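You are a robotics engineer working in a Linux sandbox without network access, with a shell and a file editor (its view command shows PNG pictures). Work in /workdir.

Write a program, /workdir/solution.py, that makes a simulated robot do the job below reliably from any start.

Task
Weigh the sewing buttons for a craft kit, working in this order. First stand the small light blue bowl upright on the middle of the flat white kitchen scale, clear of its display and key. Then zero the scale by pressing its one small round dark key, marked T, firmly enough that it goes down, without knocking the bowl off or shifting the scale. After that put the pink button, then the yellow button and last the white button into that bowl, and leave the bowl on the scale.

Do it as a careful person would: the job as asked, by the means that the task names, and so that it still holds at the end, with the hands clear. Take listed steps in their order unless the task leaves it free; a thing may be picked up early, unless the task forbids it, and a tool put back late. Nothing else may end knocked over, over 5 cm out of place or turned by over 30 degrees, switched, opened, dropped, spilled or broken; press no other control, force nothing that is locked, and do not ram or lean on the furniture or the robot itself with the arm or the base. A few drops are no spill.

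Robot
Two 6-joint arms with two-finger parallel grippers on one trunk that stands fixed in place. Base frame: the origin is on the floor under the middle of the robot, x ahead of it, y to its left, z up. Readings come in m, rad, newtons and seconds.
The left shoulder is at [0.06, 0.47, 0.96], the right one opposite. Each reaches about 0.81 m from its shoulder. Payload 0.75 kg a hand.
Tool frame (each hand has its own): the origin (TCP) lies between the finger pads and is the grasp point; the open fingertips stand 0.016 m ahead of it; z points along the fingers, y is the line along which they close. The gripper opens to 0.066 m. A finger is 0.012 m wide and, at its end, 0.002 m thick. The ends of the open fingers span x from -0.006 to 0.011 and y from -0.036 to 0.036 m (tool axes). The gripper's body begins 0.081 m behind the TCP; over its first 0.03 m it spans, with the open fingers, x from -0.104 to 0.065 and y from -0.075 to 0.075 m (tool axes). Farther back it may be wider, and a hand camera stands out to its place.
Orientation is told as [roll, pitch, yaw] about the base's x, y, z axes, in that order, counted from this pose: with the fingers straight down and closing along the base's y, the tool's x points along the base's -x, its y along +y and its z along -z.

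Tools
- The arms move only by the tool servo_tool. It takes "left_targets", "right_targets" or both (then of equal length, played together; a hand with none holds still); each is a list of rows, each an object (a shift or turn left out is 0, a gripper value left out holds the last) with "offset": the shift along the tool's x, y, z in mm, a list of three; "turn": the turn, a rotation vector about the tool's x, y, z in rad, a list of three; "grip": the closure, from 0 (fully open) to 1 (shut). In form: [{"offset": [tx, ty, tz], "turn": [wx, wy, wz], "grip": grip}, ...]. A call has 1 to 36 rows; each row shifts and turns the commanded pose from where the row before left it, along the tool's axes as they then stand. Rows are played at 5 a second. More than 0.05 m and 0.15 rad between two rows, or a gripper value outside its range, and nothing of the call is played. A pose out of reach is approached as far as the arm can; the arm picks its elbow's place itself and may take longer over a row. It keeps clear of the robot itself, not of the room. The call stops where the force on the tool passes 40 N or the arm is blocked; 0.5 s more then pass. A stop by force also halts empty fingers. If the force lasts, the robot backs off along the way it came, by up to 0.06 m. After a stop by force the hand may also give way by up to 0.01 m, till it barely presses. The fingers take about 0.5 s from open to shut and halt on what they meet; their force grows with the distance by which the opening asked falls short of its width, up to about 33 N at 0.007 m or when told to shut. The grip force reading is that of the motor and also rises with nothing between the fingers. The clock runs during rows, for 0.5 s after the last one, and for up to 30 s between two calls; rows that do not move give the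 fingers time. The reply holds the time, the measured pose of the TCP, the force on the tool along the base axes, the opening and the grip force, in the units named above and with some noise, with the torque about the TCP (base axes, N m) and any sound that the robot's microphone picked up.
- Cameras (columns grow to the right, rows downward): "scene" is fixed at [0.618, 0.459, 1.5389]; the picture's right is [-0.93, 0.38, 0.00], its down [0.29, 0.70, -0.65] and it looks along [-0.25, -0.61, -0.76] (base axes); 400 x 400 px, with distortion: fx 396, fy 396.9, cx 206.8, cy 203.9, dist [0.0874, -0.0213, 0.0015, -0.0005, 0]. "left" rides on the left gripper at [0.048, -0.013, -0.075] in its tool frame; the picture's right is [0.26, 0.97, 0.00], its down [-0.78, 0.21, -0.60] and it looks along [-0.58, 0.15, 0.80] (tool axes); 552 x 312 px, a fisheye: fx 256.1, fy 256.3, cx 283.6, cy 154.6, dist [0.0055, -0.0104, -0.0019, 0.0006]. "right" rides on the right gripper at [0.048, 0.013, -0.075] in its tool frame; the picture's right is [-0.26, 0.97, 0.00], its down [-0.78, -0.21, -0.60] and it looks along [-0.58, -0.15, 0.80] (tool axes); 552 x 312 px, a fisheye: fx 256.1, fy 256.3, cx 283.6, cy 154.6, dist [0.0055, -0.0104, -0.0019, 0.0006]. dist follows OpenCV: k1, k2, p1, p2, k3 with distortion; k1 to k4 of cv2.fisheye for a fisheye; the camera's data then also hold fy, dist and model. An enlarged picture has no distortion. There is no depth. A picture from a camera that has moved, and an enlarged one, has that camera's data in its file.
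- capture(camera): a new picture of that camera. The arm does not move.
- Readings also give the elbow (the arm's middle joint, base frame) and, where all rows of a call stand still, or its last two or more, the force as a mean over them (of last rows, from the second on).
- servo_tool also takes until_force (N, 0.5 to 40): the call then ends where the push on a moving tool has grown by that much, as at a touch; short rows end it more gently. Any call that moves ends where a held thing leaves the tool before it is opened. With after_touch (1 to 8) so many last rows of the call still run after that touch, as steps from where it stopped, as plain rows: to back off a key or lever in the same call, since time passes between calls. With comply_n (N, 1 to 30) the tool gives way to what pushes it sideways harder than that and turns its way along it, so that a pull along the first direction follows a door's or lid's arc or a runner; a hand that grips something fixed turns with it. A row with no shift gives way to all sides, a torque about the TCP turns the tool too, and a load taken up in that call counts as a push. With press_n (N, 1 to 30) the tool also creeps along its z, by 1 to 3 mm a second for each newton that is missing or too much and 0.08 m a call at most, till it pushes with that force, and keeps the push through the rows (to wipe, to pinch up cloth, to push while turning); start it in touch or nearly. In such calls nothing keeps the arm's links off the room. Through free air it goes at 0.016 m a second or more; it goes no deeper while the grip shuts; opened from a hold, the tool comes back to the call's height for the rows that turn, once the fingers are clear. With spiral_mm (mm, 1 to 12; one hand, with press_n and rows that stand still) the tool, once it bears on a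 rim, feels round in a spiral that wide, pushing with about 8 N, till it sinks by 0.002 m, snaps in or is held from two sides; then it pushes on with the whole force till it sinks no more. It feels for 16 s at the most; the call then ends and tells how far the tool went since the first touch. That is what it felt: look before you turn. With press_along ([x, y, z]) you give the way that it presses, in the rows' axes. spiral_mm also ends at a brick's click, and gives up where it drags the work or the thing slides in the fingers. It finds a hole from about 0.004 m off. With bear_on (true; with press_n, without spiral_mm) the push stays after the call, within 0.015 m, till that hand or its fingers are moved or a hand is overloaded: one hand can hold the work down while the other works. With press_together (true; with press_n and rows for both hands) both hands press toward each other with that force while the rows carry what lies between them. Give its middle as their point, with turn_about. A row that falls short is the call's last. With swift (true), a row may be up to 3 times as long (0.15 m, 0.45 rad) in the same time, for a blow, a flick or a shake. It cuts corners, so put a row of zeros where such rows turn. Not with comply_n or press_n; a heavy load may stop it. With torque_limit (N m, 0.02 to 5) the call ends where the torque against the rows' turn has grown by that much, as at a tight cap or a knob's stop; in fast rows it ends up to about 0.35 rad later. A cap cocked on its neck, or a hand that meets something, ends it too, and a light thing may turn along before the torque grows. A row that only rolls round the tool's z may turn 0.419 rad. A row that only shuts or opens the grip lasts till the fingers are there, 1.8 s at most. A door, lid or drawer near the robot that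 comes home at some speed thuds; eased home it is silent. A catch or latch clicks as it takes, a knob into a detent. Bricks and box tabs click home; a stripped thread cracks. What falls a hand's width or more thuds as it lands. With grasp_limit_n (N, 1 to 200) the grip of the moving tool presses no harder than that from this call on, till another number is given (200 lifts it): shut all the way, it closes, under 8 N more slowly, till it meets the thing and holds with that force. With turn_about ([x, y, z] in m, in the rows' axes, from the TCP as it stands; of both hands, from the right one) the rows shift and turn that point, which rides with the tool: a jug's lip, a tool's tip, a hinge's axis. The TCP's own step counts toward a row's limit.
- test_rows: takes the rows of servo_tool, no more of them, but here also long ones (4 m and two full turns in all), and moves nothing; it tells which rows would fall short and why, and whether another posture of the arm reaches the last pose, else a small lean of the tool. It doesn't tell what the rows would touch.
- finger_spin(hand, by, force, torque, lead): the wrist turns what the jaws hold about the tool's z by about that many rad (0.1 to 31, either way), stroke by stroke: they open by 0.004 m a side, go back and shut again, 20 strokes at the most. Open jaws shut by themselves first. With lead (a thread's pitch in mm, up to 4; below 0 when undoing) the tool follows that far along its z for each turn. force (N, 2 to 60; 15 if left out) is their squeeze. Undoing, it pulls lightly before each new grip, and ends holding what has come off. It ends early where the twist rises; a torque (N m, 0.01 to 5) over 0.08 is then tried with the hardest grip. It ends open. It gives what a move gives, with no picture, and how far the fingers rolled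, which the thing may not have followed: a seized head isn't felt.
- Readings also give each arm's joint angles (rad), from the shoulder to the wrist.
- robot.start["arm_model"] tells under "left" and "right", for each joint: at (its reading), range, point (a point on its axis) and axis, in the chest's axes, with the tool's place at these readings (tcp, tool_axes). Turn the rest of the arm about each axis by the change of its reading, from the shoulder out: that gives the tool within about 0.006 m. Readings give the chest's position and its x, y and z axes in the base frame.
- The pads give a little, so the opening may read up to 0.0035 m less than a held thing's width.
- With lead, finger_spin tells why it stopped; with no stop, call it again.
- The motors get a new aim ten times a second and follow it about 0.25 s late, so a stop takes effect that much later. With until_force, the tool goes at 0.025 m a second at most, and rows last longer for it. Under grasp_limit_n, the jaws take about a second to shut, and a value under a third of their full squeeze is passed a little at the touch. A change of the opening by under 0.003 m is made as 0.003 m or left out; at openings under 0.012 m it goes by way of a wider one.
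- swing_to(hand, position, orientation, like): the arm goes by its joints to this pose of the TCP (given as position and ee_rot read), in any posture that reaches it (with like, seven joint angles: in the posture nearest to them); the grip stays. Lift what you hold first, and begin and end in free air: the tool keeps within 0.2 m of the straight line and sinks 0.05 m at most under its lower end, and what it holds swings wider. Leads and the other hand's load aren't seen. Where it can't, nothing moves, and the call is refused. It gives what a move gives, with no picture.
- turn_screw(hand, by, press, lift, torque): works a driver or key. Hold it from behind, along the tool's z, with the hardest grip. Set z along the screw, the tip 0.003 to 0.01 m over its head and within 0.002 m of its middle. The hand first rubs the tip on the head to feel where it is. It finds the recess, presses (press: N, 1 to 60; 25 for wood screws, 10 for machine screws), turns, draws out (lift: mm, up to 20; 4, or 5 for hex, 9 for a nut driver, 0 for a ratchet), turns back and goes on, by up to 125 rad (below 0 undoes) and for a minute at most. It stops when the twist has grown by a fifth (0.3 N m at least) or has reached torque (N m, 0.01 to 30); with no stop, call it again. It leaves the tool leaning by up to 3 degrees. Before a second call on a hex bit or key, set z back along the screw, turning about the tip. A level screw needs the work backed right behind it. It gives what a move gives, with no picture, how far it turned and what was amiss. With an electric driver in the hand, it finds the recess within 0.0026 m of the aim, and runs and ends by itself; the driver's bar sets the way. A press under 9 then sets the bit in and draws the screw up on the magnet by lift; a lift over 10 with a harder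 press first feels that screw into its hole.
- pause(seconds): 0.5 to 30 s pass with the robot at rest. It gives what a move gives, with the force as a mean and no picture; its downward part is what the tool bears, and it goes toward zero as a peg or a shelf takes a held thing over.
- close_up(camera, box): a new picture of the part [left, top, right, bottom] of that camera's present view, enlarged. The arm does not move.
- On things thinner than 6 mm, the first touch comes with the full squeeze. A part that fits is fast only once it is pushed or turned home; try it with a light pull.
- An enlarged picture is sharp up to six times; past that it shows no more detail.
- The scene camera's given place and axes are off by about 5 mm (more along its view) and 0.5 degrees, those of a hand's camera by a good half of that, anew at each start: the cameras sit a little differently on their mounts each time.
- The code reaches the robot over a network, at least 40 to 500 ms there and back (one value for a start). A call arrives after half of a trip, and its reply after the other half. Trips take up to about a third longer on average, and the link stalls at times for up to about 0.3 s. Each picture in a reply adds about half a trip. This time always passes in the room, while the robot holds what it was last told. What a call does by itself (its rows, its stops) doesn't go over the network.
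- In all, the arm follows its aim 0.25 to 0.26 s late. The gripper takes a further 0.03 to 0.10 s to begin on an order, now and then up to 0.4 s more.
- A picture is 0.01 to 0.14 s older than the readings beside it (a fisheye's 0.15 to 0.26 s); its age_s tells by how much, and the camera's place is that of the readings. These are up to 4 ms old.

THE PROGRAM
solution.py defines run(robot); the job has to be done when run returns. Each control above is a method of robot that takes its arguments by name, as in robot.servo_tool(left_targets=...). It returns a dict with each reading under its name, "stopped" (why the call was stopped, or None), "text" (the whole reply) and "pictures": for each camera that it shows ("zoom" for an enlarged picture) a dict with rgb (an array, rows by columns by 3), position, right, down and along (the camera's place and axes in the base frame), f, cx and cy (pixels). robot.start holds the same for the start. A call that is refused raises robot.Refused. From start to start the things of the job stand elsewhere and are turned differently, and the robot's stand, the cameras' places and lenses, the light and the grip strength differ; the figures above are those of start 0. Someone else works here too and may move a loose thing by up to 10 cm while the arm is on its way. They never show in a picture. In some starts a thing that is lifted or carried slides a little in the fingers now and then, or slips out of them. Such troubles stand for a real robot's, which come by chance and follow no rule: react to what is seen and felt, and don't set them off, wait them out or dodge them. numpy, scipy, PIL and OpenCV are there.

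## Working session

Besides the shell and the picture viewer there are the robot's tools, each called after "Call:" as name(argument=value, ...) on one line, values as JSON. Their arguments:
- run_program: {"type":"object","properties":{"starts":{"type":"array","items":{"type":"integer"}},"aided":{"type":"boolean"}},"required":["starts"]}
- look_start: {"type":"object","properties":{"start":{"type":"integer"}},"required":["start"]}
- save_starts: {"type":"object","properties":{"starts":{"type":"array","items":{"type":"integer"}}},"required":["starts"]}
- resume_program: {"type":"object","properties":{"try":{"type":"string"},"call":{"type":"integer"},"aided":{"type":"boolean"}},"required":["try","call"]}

Start 0 reads:
time_s: 0.0
left_position: [0.2689, 0.1095, 1.0652]
left_ee_rot: [0.011, 0.005, -0.002]
left_force: [-0.5, -0.7, 0.6]
left_torque: [-0.07, 0.0, 0.0]
left_width: 0.066
left_gripper_force: 0.0
left_joint angles: [1.045, 0.208, 0.0, 1.285, 0.0, 1.662, 1.044]
left_elbow: [0.1201, 0.3661, 1.2408]
right_position: [0.3084, -0.7359, 1.0421]
right_ee_rot: [0.026, 0.023, 0.0]
right_force: [-0.1, -0.3, 0.9]
right_torque: [0.02, 0.01, 0.02]
right_width: 0.066
right_gripper_force: 0.1
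right_joint angles: [-0.82, 0.04, 0.0, 1.585, 0.0, 1.553, -0.82]
right_elbow: [0.1089, -0.5217, 1.2568]
chest position: [0.0001, -0.0, 0.96]
chest axes: [[1.0, 0.0004, 0.0], [-0.0004, 1.0, 0.0], [0.0, 0.0, 1.0]]
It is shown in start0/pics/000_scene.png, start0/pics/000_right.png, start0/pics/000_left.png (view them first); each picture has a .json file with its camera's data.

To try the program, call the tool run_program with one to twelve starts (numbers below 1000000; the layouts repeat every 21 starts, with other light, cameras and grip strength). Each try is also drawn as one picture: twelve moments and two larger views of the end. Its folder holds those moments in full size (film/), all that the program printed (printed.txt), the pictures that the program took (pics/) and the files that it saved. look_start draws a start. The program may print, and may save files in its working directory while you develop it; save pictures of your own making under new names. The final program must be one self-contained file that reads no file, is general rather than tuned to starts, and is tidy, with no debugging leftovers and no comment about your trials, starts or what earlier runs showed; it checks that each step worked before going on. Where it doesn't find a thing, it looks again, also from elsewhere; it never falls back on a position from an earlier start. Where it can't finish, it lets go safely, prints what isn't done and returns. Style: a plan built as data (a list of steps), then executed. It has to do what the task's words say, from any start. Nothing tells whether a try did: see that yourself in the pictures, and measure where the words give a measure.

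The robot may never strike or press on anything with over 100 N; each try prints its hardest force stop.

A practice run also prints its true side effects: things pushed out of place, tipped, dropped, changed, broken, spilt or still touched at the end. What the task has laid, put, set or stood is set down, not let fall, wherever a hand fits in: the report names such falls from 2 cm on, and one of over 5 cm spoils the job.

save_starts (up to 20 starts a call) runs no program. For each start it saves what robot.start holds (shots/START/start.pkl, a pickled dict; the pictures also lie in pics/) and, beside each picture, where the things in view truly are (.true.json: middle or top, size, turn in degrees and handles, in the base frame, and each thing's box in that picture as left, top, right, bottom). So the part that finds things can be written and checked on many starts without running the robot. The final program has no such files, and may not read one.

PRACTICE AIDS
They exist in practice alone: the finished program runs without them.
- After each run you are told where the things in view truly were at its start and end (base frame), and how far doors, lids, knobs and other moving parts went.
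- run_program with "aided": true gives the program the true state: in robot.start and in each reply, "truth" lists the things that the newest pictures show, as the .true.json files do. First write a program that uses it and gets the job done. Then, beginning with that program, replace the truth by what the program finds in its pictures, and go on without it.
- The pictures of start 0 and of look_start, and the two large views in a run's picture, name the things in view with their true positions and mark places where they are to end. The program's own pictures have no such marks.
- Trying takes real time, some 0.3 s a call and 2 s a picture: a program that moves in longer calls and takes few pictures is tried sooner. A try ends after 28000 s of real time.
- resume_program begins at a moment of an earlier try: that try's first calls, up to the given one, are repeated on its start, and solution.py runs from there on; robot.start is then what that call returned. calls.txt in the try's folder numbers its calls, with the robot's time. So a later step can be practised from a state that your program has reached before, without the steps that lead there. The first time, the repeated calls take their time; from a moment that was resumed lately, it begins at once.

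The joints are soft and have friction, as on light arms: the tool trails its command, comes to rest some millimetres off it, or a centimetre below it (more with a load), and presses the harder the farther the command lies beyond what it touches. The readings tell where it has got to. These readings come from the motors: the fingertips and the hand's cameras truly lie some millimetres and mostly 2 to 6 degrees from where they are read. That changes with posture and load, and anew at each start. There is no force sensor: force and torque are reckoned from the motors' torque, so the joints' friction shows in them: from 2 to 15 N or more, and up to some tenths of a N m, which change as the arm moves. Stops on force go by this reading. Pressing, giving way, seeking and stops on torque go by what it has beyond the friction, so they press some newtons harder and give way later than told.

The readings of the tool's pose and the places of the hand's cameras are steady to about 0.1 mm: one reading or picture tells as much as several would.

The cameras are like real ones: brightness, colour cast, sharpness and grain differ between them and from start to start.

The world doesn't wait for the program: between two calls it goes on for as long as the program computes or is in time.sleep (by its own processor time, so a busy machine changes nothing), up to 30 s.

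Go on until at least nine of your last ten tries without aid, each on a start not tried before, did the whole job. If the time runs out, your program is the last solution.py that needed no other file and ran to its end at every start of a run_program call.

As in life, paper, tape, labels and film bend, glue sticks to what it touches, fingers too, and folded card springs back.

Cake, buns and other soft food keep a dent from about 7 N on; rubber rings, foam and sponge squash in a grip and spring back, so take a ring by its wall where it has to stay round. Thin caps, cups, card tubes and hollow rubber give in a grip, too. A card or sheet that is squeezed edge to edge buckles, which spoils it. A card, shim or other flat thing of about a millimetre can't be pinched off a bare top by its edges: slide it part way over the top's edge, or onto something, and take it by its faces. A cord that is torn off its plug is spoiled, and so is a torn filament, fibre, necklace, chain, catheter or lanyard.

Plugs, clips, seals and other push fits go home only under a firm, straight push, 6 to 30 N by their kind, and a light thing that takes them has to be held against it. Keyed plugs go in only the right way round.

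```bash
cd /workdir; ls -laR . | head -50; cat start0/pics/*.json; nproc; free -g; python3 -c "import cv2, scipy, numpy, sys; print(cv2.__version__, scipy.__version__, numpy.__version__, sys.version)"; pip list 2>/dev/null
```

```text
.:
total 16
drwxr-xr-x  4 agent agent 4096 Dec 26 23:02 .
drwxr-xr-x 22 root  root  4096 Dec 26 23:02 ..
drwxr-xr-x  2 agent agent 4096 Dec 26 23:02 pics
drwxr-xr-x  3 agent agent 4096 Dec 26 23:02 start0

./pics:
total 8
drwxr-xr-x 2 agent agent 4096 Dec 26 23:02 .
drwxr-xr-x 4 agent agent 4096 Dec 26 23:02 ..

./start0:
total 12
drwxr-xr-x 3 agent agent 4096 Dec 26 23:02 .
drwxr-xr-x 4 agent agent 4096 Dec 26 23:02 ..
drwxr-xr-x 2 agent agent 4096 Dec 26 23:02 pics

./start0/pics:
total 676
drwxr-xr-x 2 agent agent   4096 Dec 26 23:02 .
drwxr-xr-x 3 agent agent   4096 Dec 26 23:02 ..
-rw-r--r-- 1 agent agent    274 Jan  1  1970 000_left.json
-rw-r--r-- 1 agent agent 230575 Jan  1  1970 000_left.png
-rw-r--r-- 1 agent agent    276 Jan  1  1970 000_right.json
-rw-r--r-- 1 agent agent 198799 Jan  1  1970 000_right.png
-rw-r--r-- 1 agent agent    274 Jan  1  1970 000_scene.json
-rw-r--r-- 1 agent agent 235110 Jan  1  1970 000_scene.png
{"position": [0.2215, 0.0961, 1.1401], "right": [-0.2544, 0.967, 0.0104], "down": [0.7788, 0.1984, 0.5951], "along": [0.5734, 0.1595, -0.8037], "f": 256.1, "cx": 283.6, "cy": 154.6, "fy": 256.3, "dist": [0.0055, -0.0104, -0.0019, 0.0006], "model": "fisheye", "age_s": 0.241}{"position": [0.2619, -0.7243, 1.1188], "right": [0.2566, 0.9663, 0.0183], "down": [0.7887, -0.2203, 0.574], "along": [0.5586, -0.1329, -0.8187], "f": 256.1, "cx": 283.6, "cy": 154.6, "fy": 256.3, "dist": [0.0055, -0.0104, -0.0019, 0.0006], "model": "fisheye", "age_s": 0.193}{"position": [0.618, 0.459, 1.5389], "right": [-0.9261, 0.3772, 0.0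], "down": [0.2851, 0.7001, -0.6546], "along": [-0.2469, -0.6063, -0.756], "f": 396.0, "cx": 206.8, "cy": 203.9, "fy": 396.9, "dist": [0.0874, -0.0213, 0.0015, -0.0005, 0], "model": "radial", "age_s": 0.118}2
               total        used        free      shared  buff/cache   available
Mem:               3           0           3           0           0           3
Swap:              0           0           0
4.12.0 1.16.1 2.3.5 3.13.15 (main, Aug  5 2026, 12:25:43) [GCC 15.3.0]
```

View /workdir/start0/pics/000_scene.png

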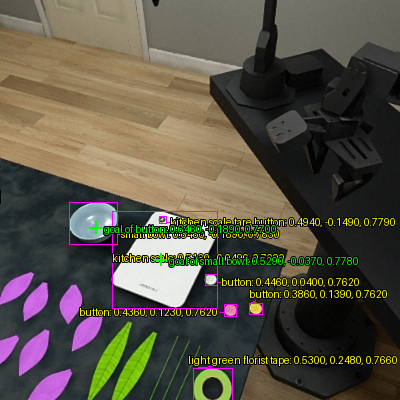

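View /workdir/start0/pics/000_left.png

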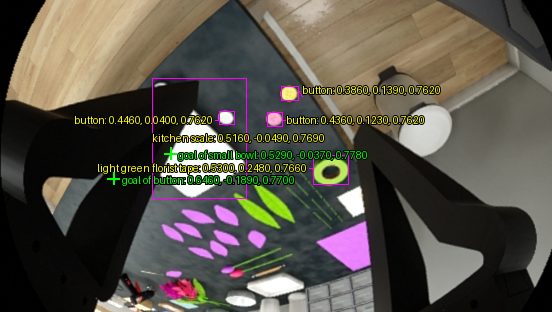

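View /workdir/start0/pics/000_right.png

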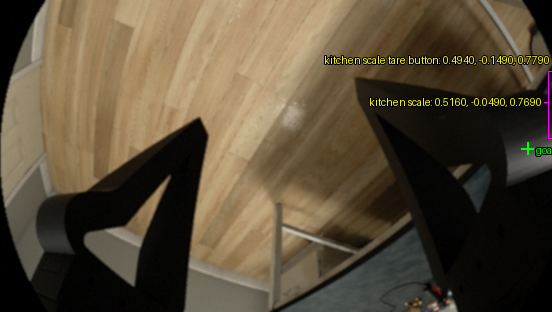

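Call:
save_starts(starts=[0,1,2,3,4,5,6,7,8,9,10,11,12,13,14,15,16,17,18,19])

```text
shots/0: start.pkl, pics/000_scene.true.json, pics/000_right.true.json, pics/000_left.true.json
shots/1: start.pkl, pics/000_scene.true.json, pics/000_right.true.json, pics/000_left.true.json
shots/2: start.pkl, pics/000_scene.true.json, pics/000_right.true.json, pics/000_left.true.json
shots/3: start.pkl, pics/000_scene.true.json, pics/000_right.true.json, pics/000_left.true.json
shots/4: start.pkl, pics/000_scene.true.json, pics/000_right.true.json, pics/000_left.true.json
shots/5: start.pkl, pics/000_scene.true.json, pics/000_right.true.json, pics/000_left.true.json
shots/6: start.pkl, pics/000_scene.true.json, pics/000_right.true.json, pics/000_left.true.json
shots/7: start.pkl, pics/000_scene.true.json, pics/000_right.true.json, pics/000_left.true.json
shots/8: start.pkl, pics/000_scene.true.json, pics/000_right.true.json, pics/000_left.true.json
shots/9: start.pkl, pics/000_scene.true.json, pics/000_right.true.json, pics/000_left.true.json
shots/10: start.pkl, pics/000_scene.true.json, pics/000_right.true.json, pics/000_left.true.json
shots/11: start.pkl, pics/000_scene.true.json, pics/000_right.true.json, pics/000_left.true.json
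shots/12: start.pkl, pics/000_scene.true.json, pics/000_right.true.json, pics/000_left.true.json
shots/13: start.pkl, pics/000_scene.true.json, pics/000_right.true.json, pics/000_left.true.json
shots/14: start.pkl, pics/000_scene.true.json, pics/000_right.true.json, pics/000_left.true.json
shots/15: start.pkl, pics/000_scene.true.json, pics/000_right.true.json, pics/000_left.true.json
shots/16: start.pkl, pics/000_scene.true.json, pics/000_right.true.json, pics/000_left.true.json
shots/17: start.pkl, pics/000_scene.true.json, pics/000_right.true.json, pics/000_left.true.json
shots/18: start.pkl, pics/000_scene.true.json, pics/000_right.true.json, pics/000_left.true.json
shots/19: start.pkl, pics/000_scene.true.json, pics/000_right.true.json, pics/000_left.true.json
```

```bash
cd /workdir; ls shots/0/pics; cat shots/0/pics/000_scene.true.json; echo; python3 -c "
import pickle,pprint
d=pickle.load(open('shots/0/start.pkl','rb'))
for k,v in d.items():
    if k=='pictures':
        for c,p in v.items(): print(c,{a:(b if a!='rgb' else b.shape) for a,b in p.items()})
    else: print(k, repr(v))
"
```

```text
000_left.json
000_left.png
000_left.true.json
000_right.json
000_right.png
000_right.true.json
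000_scene.json
000_scene.png
000_scene.true.json
{"time_s": 0.0, "things": [{"name": "small bowl", "centre": [0.646, -0.189, 0.783], "size": [0.11, 0.107, 0.046], "yaw": -65.0, "tilt": 0, "foot_top_z": [0.76, 0.806], "box": [69, 202, 117, 244]}, {"name": "kitchen scale pan", "top": [0.529, -0.037, 0.778], "size": [0.146, 0.14], "yaw": -45.0}, {"name": "kitchen scale tare button", "centre": [0.494, -0.149, 0.779], "handles": [[0.494, -0.149, 0.781]], "moves": "slides", "axis": [0.0, 0.0, -1.0], "now": -0.0, "shut_open": [0.0, 0.002], "box": [159, 216, 166, 223]}, {"name": "button", "centre": [0.436, 0.123, 0.762], "size": [0.025, 0.024, 0.004], "yaw": 42.0, "tilt": 0, "foot_top_z": [0.76, 0.764], "box": [224, 304, 236, 316]}, {"name": "button", "centre": [0.386, 0.139, 0.762], "size": [0.025, 0.024, 0.004], "yaw": 178.0, "tilt": 0, "foot_top_z": [0.76, 0.764], "box": [249, 303, 262, 314]}, {"name": "button", "centre": [0.446, 0.04, 0.762], "size": [0.025, 0.024, 0.004], "yaw": -135.0, "tilt": 0, "foot_top_z": [0.76, 0.764], "box": [205, 274, 217, 285]}, {"name": "kitchen scale", "centre": [0.516, -0.049, 0.769], "size": [0.17, 0.22, 0.018], "yaw": -45.0, "tilt": 0, "foot_top_z": [0.76, 0.778], "box": [112, 211, 217, 308]}, {"name": "light green florist tape", "centre": [0.53, 0.248, 0.766], "size": [0.068, 0.068, 0.012], "yaw": -45.0, "tilt": 0, "foot_top_z": [0.76, 0.772], "box": [193, 368, 232, 412]}]}
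stopped None
text 'time_s: 0.0\nleft_position: [0.2689, 0.1095, 1.0652]\nleft_ee_rot: [0.011, 0.005, -0.002]\nleft_force: [-0.5, -0.7, 0.6]\nleft_torque: [-0.07, 0.0, 0.0]\nleft_width: 0.066\nleft_gripper_force: 0.0\nleft_joint angles: [1.045, 0.208, 0.0, 1.285, 0.0, 1.662, 1.044]\nleft_elbow: [0.1201, 0.3661, 1.2408]\nright_position: [0.3084, -0.7359, 1.0421]\nright_ee_rot: [0.026, 0.023, 0.0]\nright_force: [-0.1, -0.3, 0.9]\nright_torque: [0.02, 0.01, 0.02]\nright_width: 0.066\nright_gripper_force: 0.1\nright_joint angles: [-0.82, 0.04, 0.0, 1.585, 0.0, 1.553, -0.82]\nright_elbow: [0.1089, -0.5217, 1.2568]\nchest position: [0.0001, -0.0, 0.96]\nchest axes: [[1.0, 0.0004, 0.0], [-0.0004, 1.0, 0.0], [0.0, 0.0, 1.0]]'
time_s 0.0
left_position [0.2689, 0.1095, 1.0652]
left_ee_rot [0.011, 0.005, -0.002]
left_force [-0.5, -0.7, 0.6]
left_torque [-0.07, 0.0, 0.0]
left_width 0.066
left_gripper_force 0.0
left_joint angles [1.045, 0.208, 0.0, 1.285, 0.0, 1.662, 1.044]
left_elbow [0.1201, 0.3661, 1.2408]
right_position [0.3084, -0.7359, 1.0421]
right_ee_rot [0.026, 0.023, 0.0]
right_force [-0.1, -0.3, 0.9]
right_torque [0.02, 0.01, 0.02]
right_width 0.066
right_gripper_force 0.1
right_joint angles [-0.82, 0.04, 0.0, 1.585, 0.0, 1.553, -0.82]
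right_elbow [0.1089, -0.5217, 1.2568]
chest position [0.0001, -0.0, 0.96]
chest axes [[1.0, 0.0004, 0.0], [-0.0004, 1.0, 0.0], [0.0, 0.0, 1.0]]
scene {'position': array([0.618 , 0.459 , 1.5389]), 'right': array([-0.9261,  0.3772,  0.    ]), 'down': array([ 0.2851,  0.7001, -0.6546]), 'along': array([-0.2469, -0.6063, -0.756 ]), 'f': 396.0, 'cx': 206.8, 'cy': 203.9, 'fy': 396.9, 'dist': array([ 0.0874, -0.0213,  0.0015, -0.0005,  0.    ]), 'model': 'radial', 'age_s': 0.118, 'rgb': (400, 400, 3)}
right {'position': array([ 0.2619, -0.7243,  1.1188]), 'right': array([0.2566, 0.9663, 0.0183]), 'down': array([ 0.7887, -0.2203,  0.574 ]), 'along': array([ 0.5586, -0.1329, -0.8187]), 'f': 256.1, 'cx': 283.6, 'cy': 154.6, 'fy': 256.3, 'dist': array([ 0.0055, -0.0104, -0.0019,  0.0006]), 'model': 'fisheye', 'age_s': 0.193, 'rgb': (312, 552, 3)}
left {'position': array([0.2215, 0.0961, 1.1401]), 'right': array([-0.2544,  0.967 ,  0.0104]), 'down': array([0.7788, 0.1984, 0.5951]), 'along': array([ 0.5734,  0.1595, -0.8037]), 'f': 256.1, 'cx': 283.6, 'cy': 154.6, 'fy': 256.3, 'dist': array([ 0.0055, -0.0104, -0.0019,  0.0006]), 'model': 'fisheye', 'age_s': 0.241, 'rgb': (312, 552, 3)}
arm_model {'left': {'at': [1.04598, 0.20787, 0.0, 1.28439, 0.0, 1.6619, 1.04353], 'range': [[-3.05433, 3.05433], [-1.81514, 1.22173], [0.0, 0.0], [0.03491, 3.10669], [-3.05433, 3.05433], [-1.8326, 2.19911], [-3.05433, 3.05433]], 'point': [[0.06, 0.47, -0.048], [0.06, 0.47, 0.0], [0.06, 0.47, 0.0], [0.1202, 0.366, 0.2813], [0.2201, 0.1935, 0.297], [0.2701, 0.1072, 0.3048], [0.2694, 0.1083, 0.2001]], 'axis': [[0.0, 0.0, -1.0], [0.8654, 0.5011, 0.0], [0.0, 0.0, 0.0], [0.8654, 0.5011, 0.0], [-0.4996, 0.8627, -0.0786], [0.8654, 0.5011, 0.0], [0.0062, -0.0107, 0.9999]], 'slides': [False, False, False, False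, False, False, False], 'tcp': [0.2689, 0.1093, 0.1051], 'tool_axes': [[-1.0, 0.0016, 0.0054], [0.0016, 0.9999, 0.0107], [-0.0054, 0.0107, -0.9999]]}, 'right': {'at': [-0.82065, 0.03927, 0.0, 1.58389, 0.00035, 1.55352, -0.82065], 'range': [[-3.05433, 3.05433], [-1.81514, 1.22173], [0.0, 0.0], [0.03491, 3.10669], [-3.05433, 3.05433], [-1.8326, 2.19911], [-3.05433, 3.05433]], 'point': [[0.06, -0.47, -0.0481], [0.06, -0.47, 0.0], [0.06, -0.47, 0.0], [0.1086, -0.5222, 0.2974], [0.2448, -0.6683, 0.2869], [0.3128, -0.7413, 0.2817], [0.3103, -0.7386, 0.177]], 'axis': [[0.0, 0.0, 1.0], [0.7316, 0.6817, 0.0], [0.0, 0.0, 0.0], [0.7316, 0.6817, 0.0], [0.6808, -0.7306, -0.0524], [0.7316, 0.6817, 0.0003], [-0.0238, 0.0259, -0.9994]], 'slides': [False, False, False, False, False, False, False], 'tcp': [0.3082, -0.7362, 0.0821], 'tool_axes': [[-0.9997, 0.0005, 0.023], [0.0011, 0.9997, 0.0259], [-0.023, 0.0259, -0.9994]]}}
```

```bash
cd /workdir; mkdir -p dev; cat > dev/montage.py <<'E'
import pickle,numpy as np,cv2,sys
def load(s): return pickle.load(open(f'/workdir/shots/{s}/start.pkl','rb'))
if __name__=='__main__':
    for name,ss in (('a',range(0,9)),('b',range(9,18))):
        ims=[]
        for s in ss:
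            im=load(s)['pictures']['scene']['rgb'].copy()
            cv2.putText(im,str(s),(5,20),0,0.7,(255,0,0),2); ims.append(im)
        rows=[np.hstack(ims[i:i+3]) for i in range(0,9,3)]
        cv2.imwrite(f'/workdir/dev/m_{name}.png',np.vstack(rows)[...,::-1])
E
python3 dev/montage.py
```

```text
(no output)
```

View /workdir/dev/m_a.png

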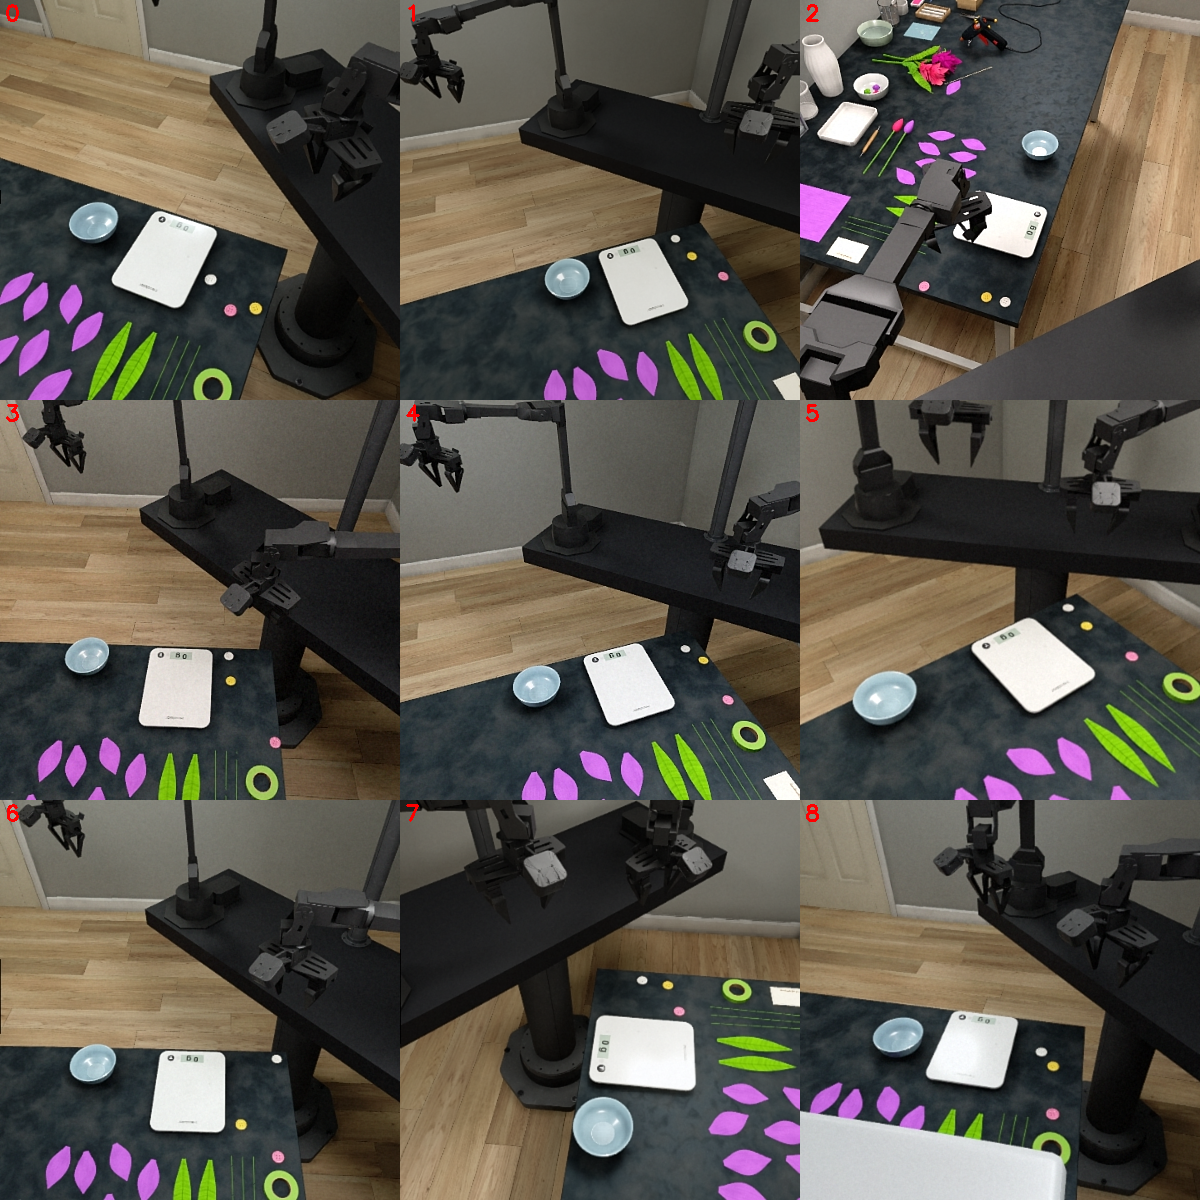

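View /workdir/dev/m_b.png

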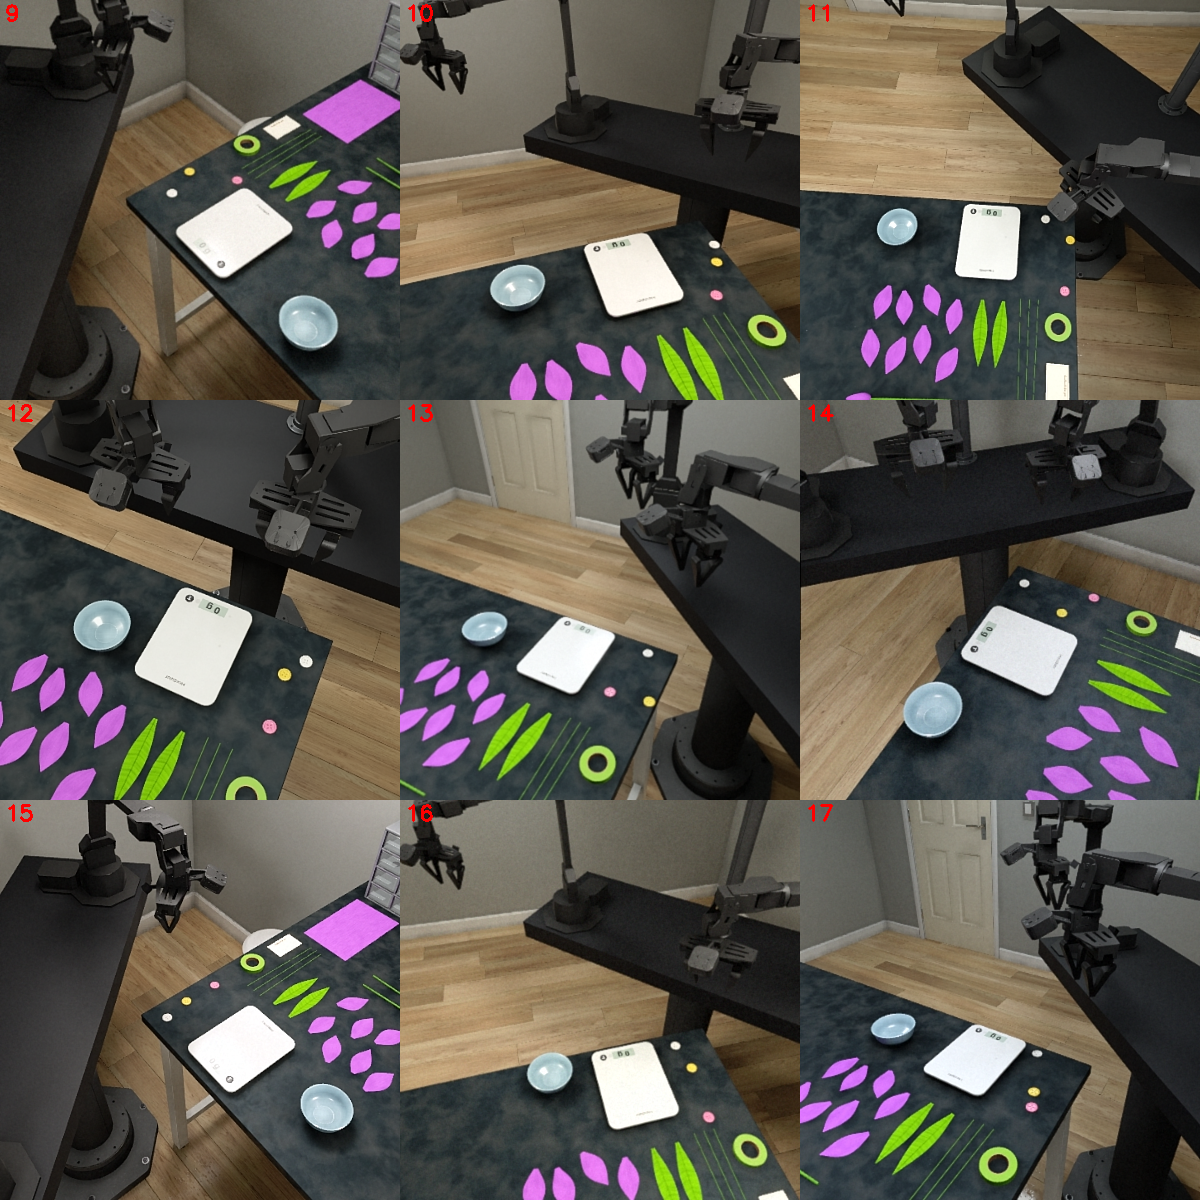

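Call:
save_starts(starts=[20,21,22,23,24,25,26,27,28,29,30,31,32,33,34,35,36,37,38,39])

```text
shots/20: start.pkl, pics/000_scene.true.json, pics/000_right.true.json, pics/000_left.true.json
shots/21: start.pkl, pics/000_scene.true.json, pics/000_right.true.json, pics/000_left.true.json
shots/22: start.pkl, pics/000_scene.true.json, pics/000_right.true.json, pics/000_left.true.json
shots/23: start.pkl, pics/000_scene.true.json, pics/000_right.true.json, pics/000_left.true.json
shots/24: start.pkl, pics/000_scene.true.json, pics/000_right.true.json, pics/000_left.true.json
shots/25: start.pkl, pics/000_scene.true.json, pics/000_right.true.json, pics/000_left.true.json
shots/26: start.pkl, pics/000_scene.true.json, pics/000_right.true.json, pics/000_left.true.json
shots/27: start.pkl, pics/000_scene.true.json, pics/000_right.true.json, pics/000_left.true.json
shots/28: start.pkl, pics/000_scene.true.json, pics/000_right.true.json, pics/000_left.true.json
shots/29: start.pkl, pics/000_scene.true.json, pics/000_right.true.json, pics/000_left.true.json
shots/30: start.pkl, pics/000_scene.true.json, pics/000_right.true.json, pics/000_left.true.json
shots/31: start.pkl, pics/000_scene.true.json, pics/000_right.true.json, pics/000_left.true.json
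shots/32: start.pkl, pics/000_scene.true.json, pics/000_right.true.json, pics/000_left.true.json
shots/33: start.pkl, pics/000_scene.true.json, pics/000_right.true.json, pics/000_left.true.json
shots/34: start.pkl, pics/000_scene.true.json, pics/000_right.true.json, pics/000_left.true.json
shots/35: start.pkl, pics/000_scene.true.json, pics/000_right.true.json, pics/000_left.true.json
shots/36: start.pkl, pics/000_scene.true.json, pics/000_right.true.json, pics/000_left.true.json
shots/37: start.pkl, pics/000_scene.true.json, pics/000_right.true.json, pics/000_left.true.json
shots/38: start.pkl, pics/000_scene.true.json, pics/000_right.true.json, pics/000_left.true.json
shots/39: start.pkl, pics/000_scene.true.json, pics/000_right.true.json, pics/000_left.true.json
```

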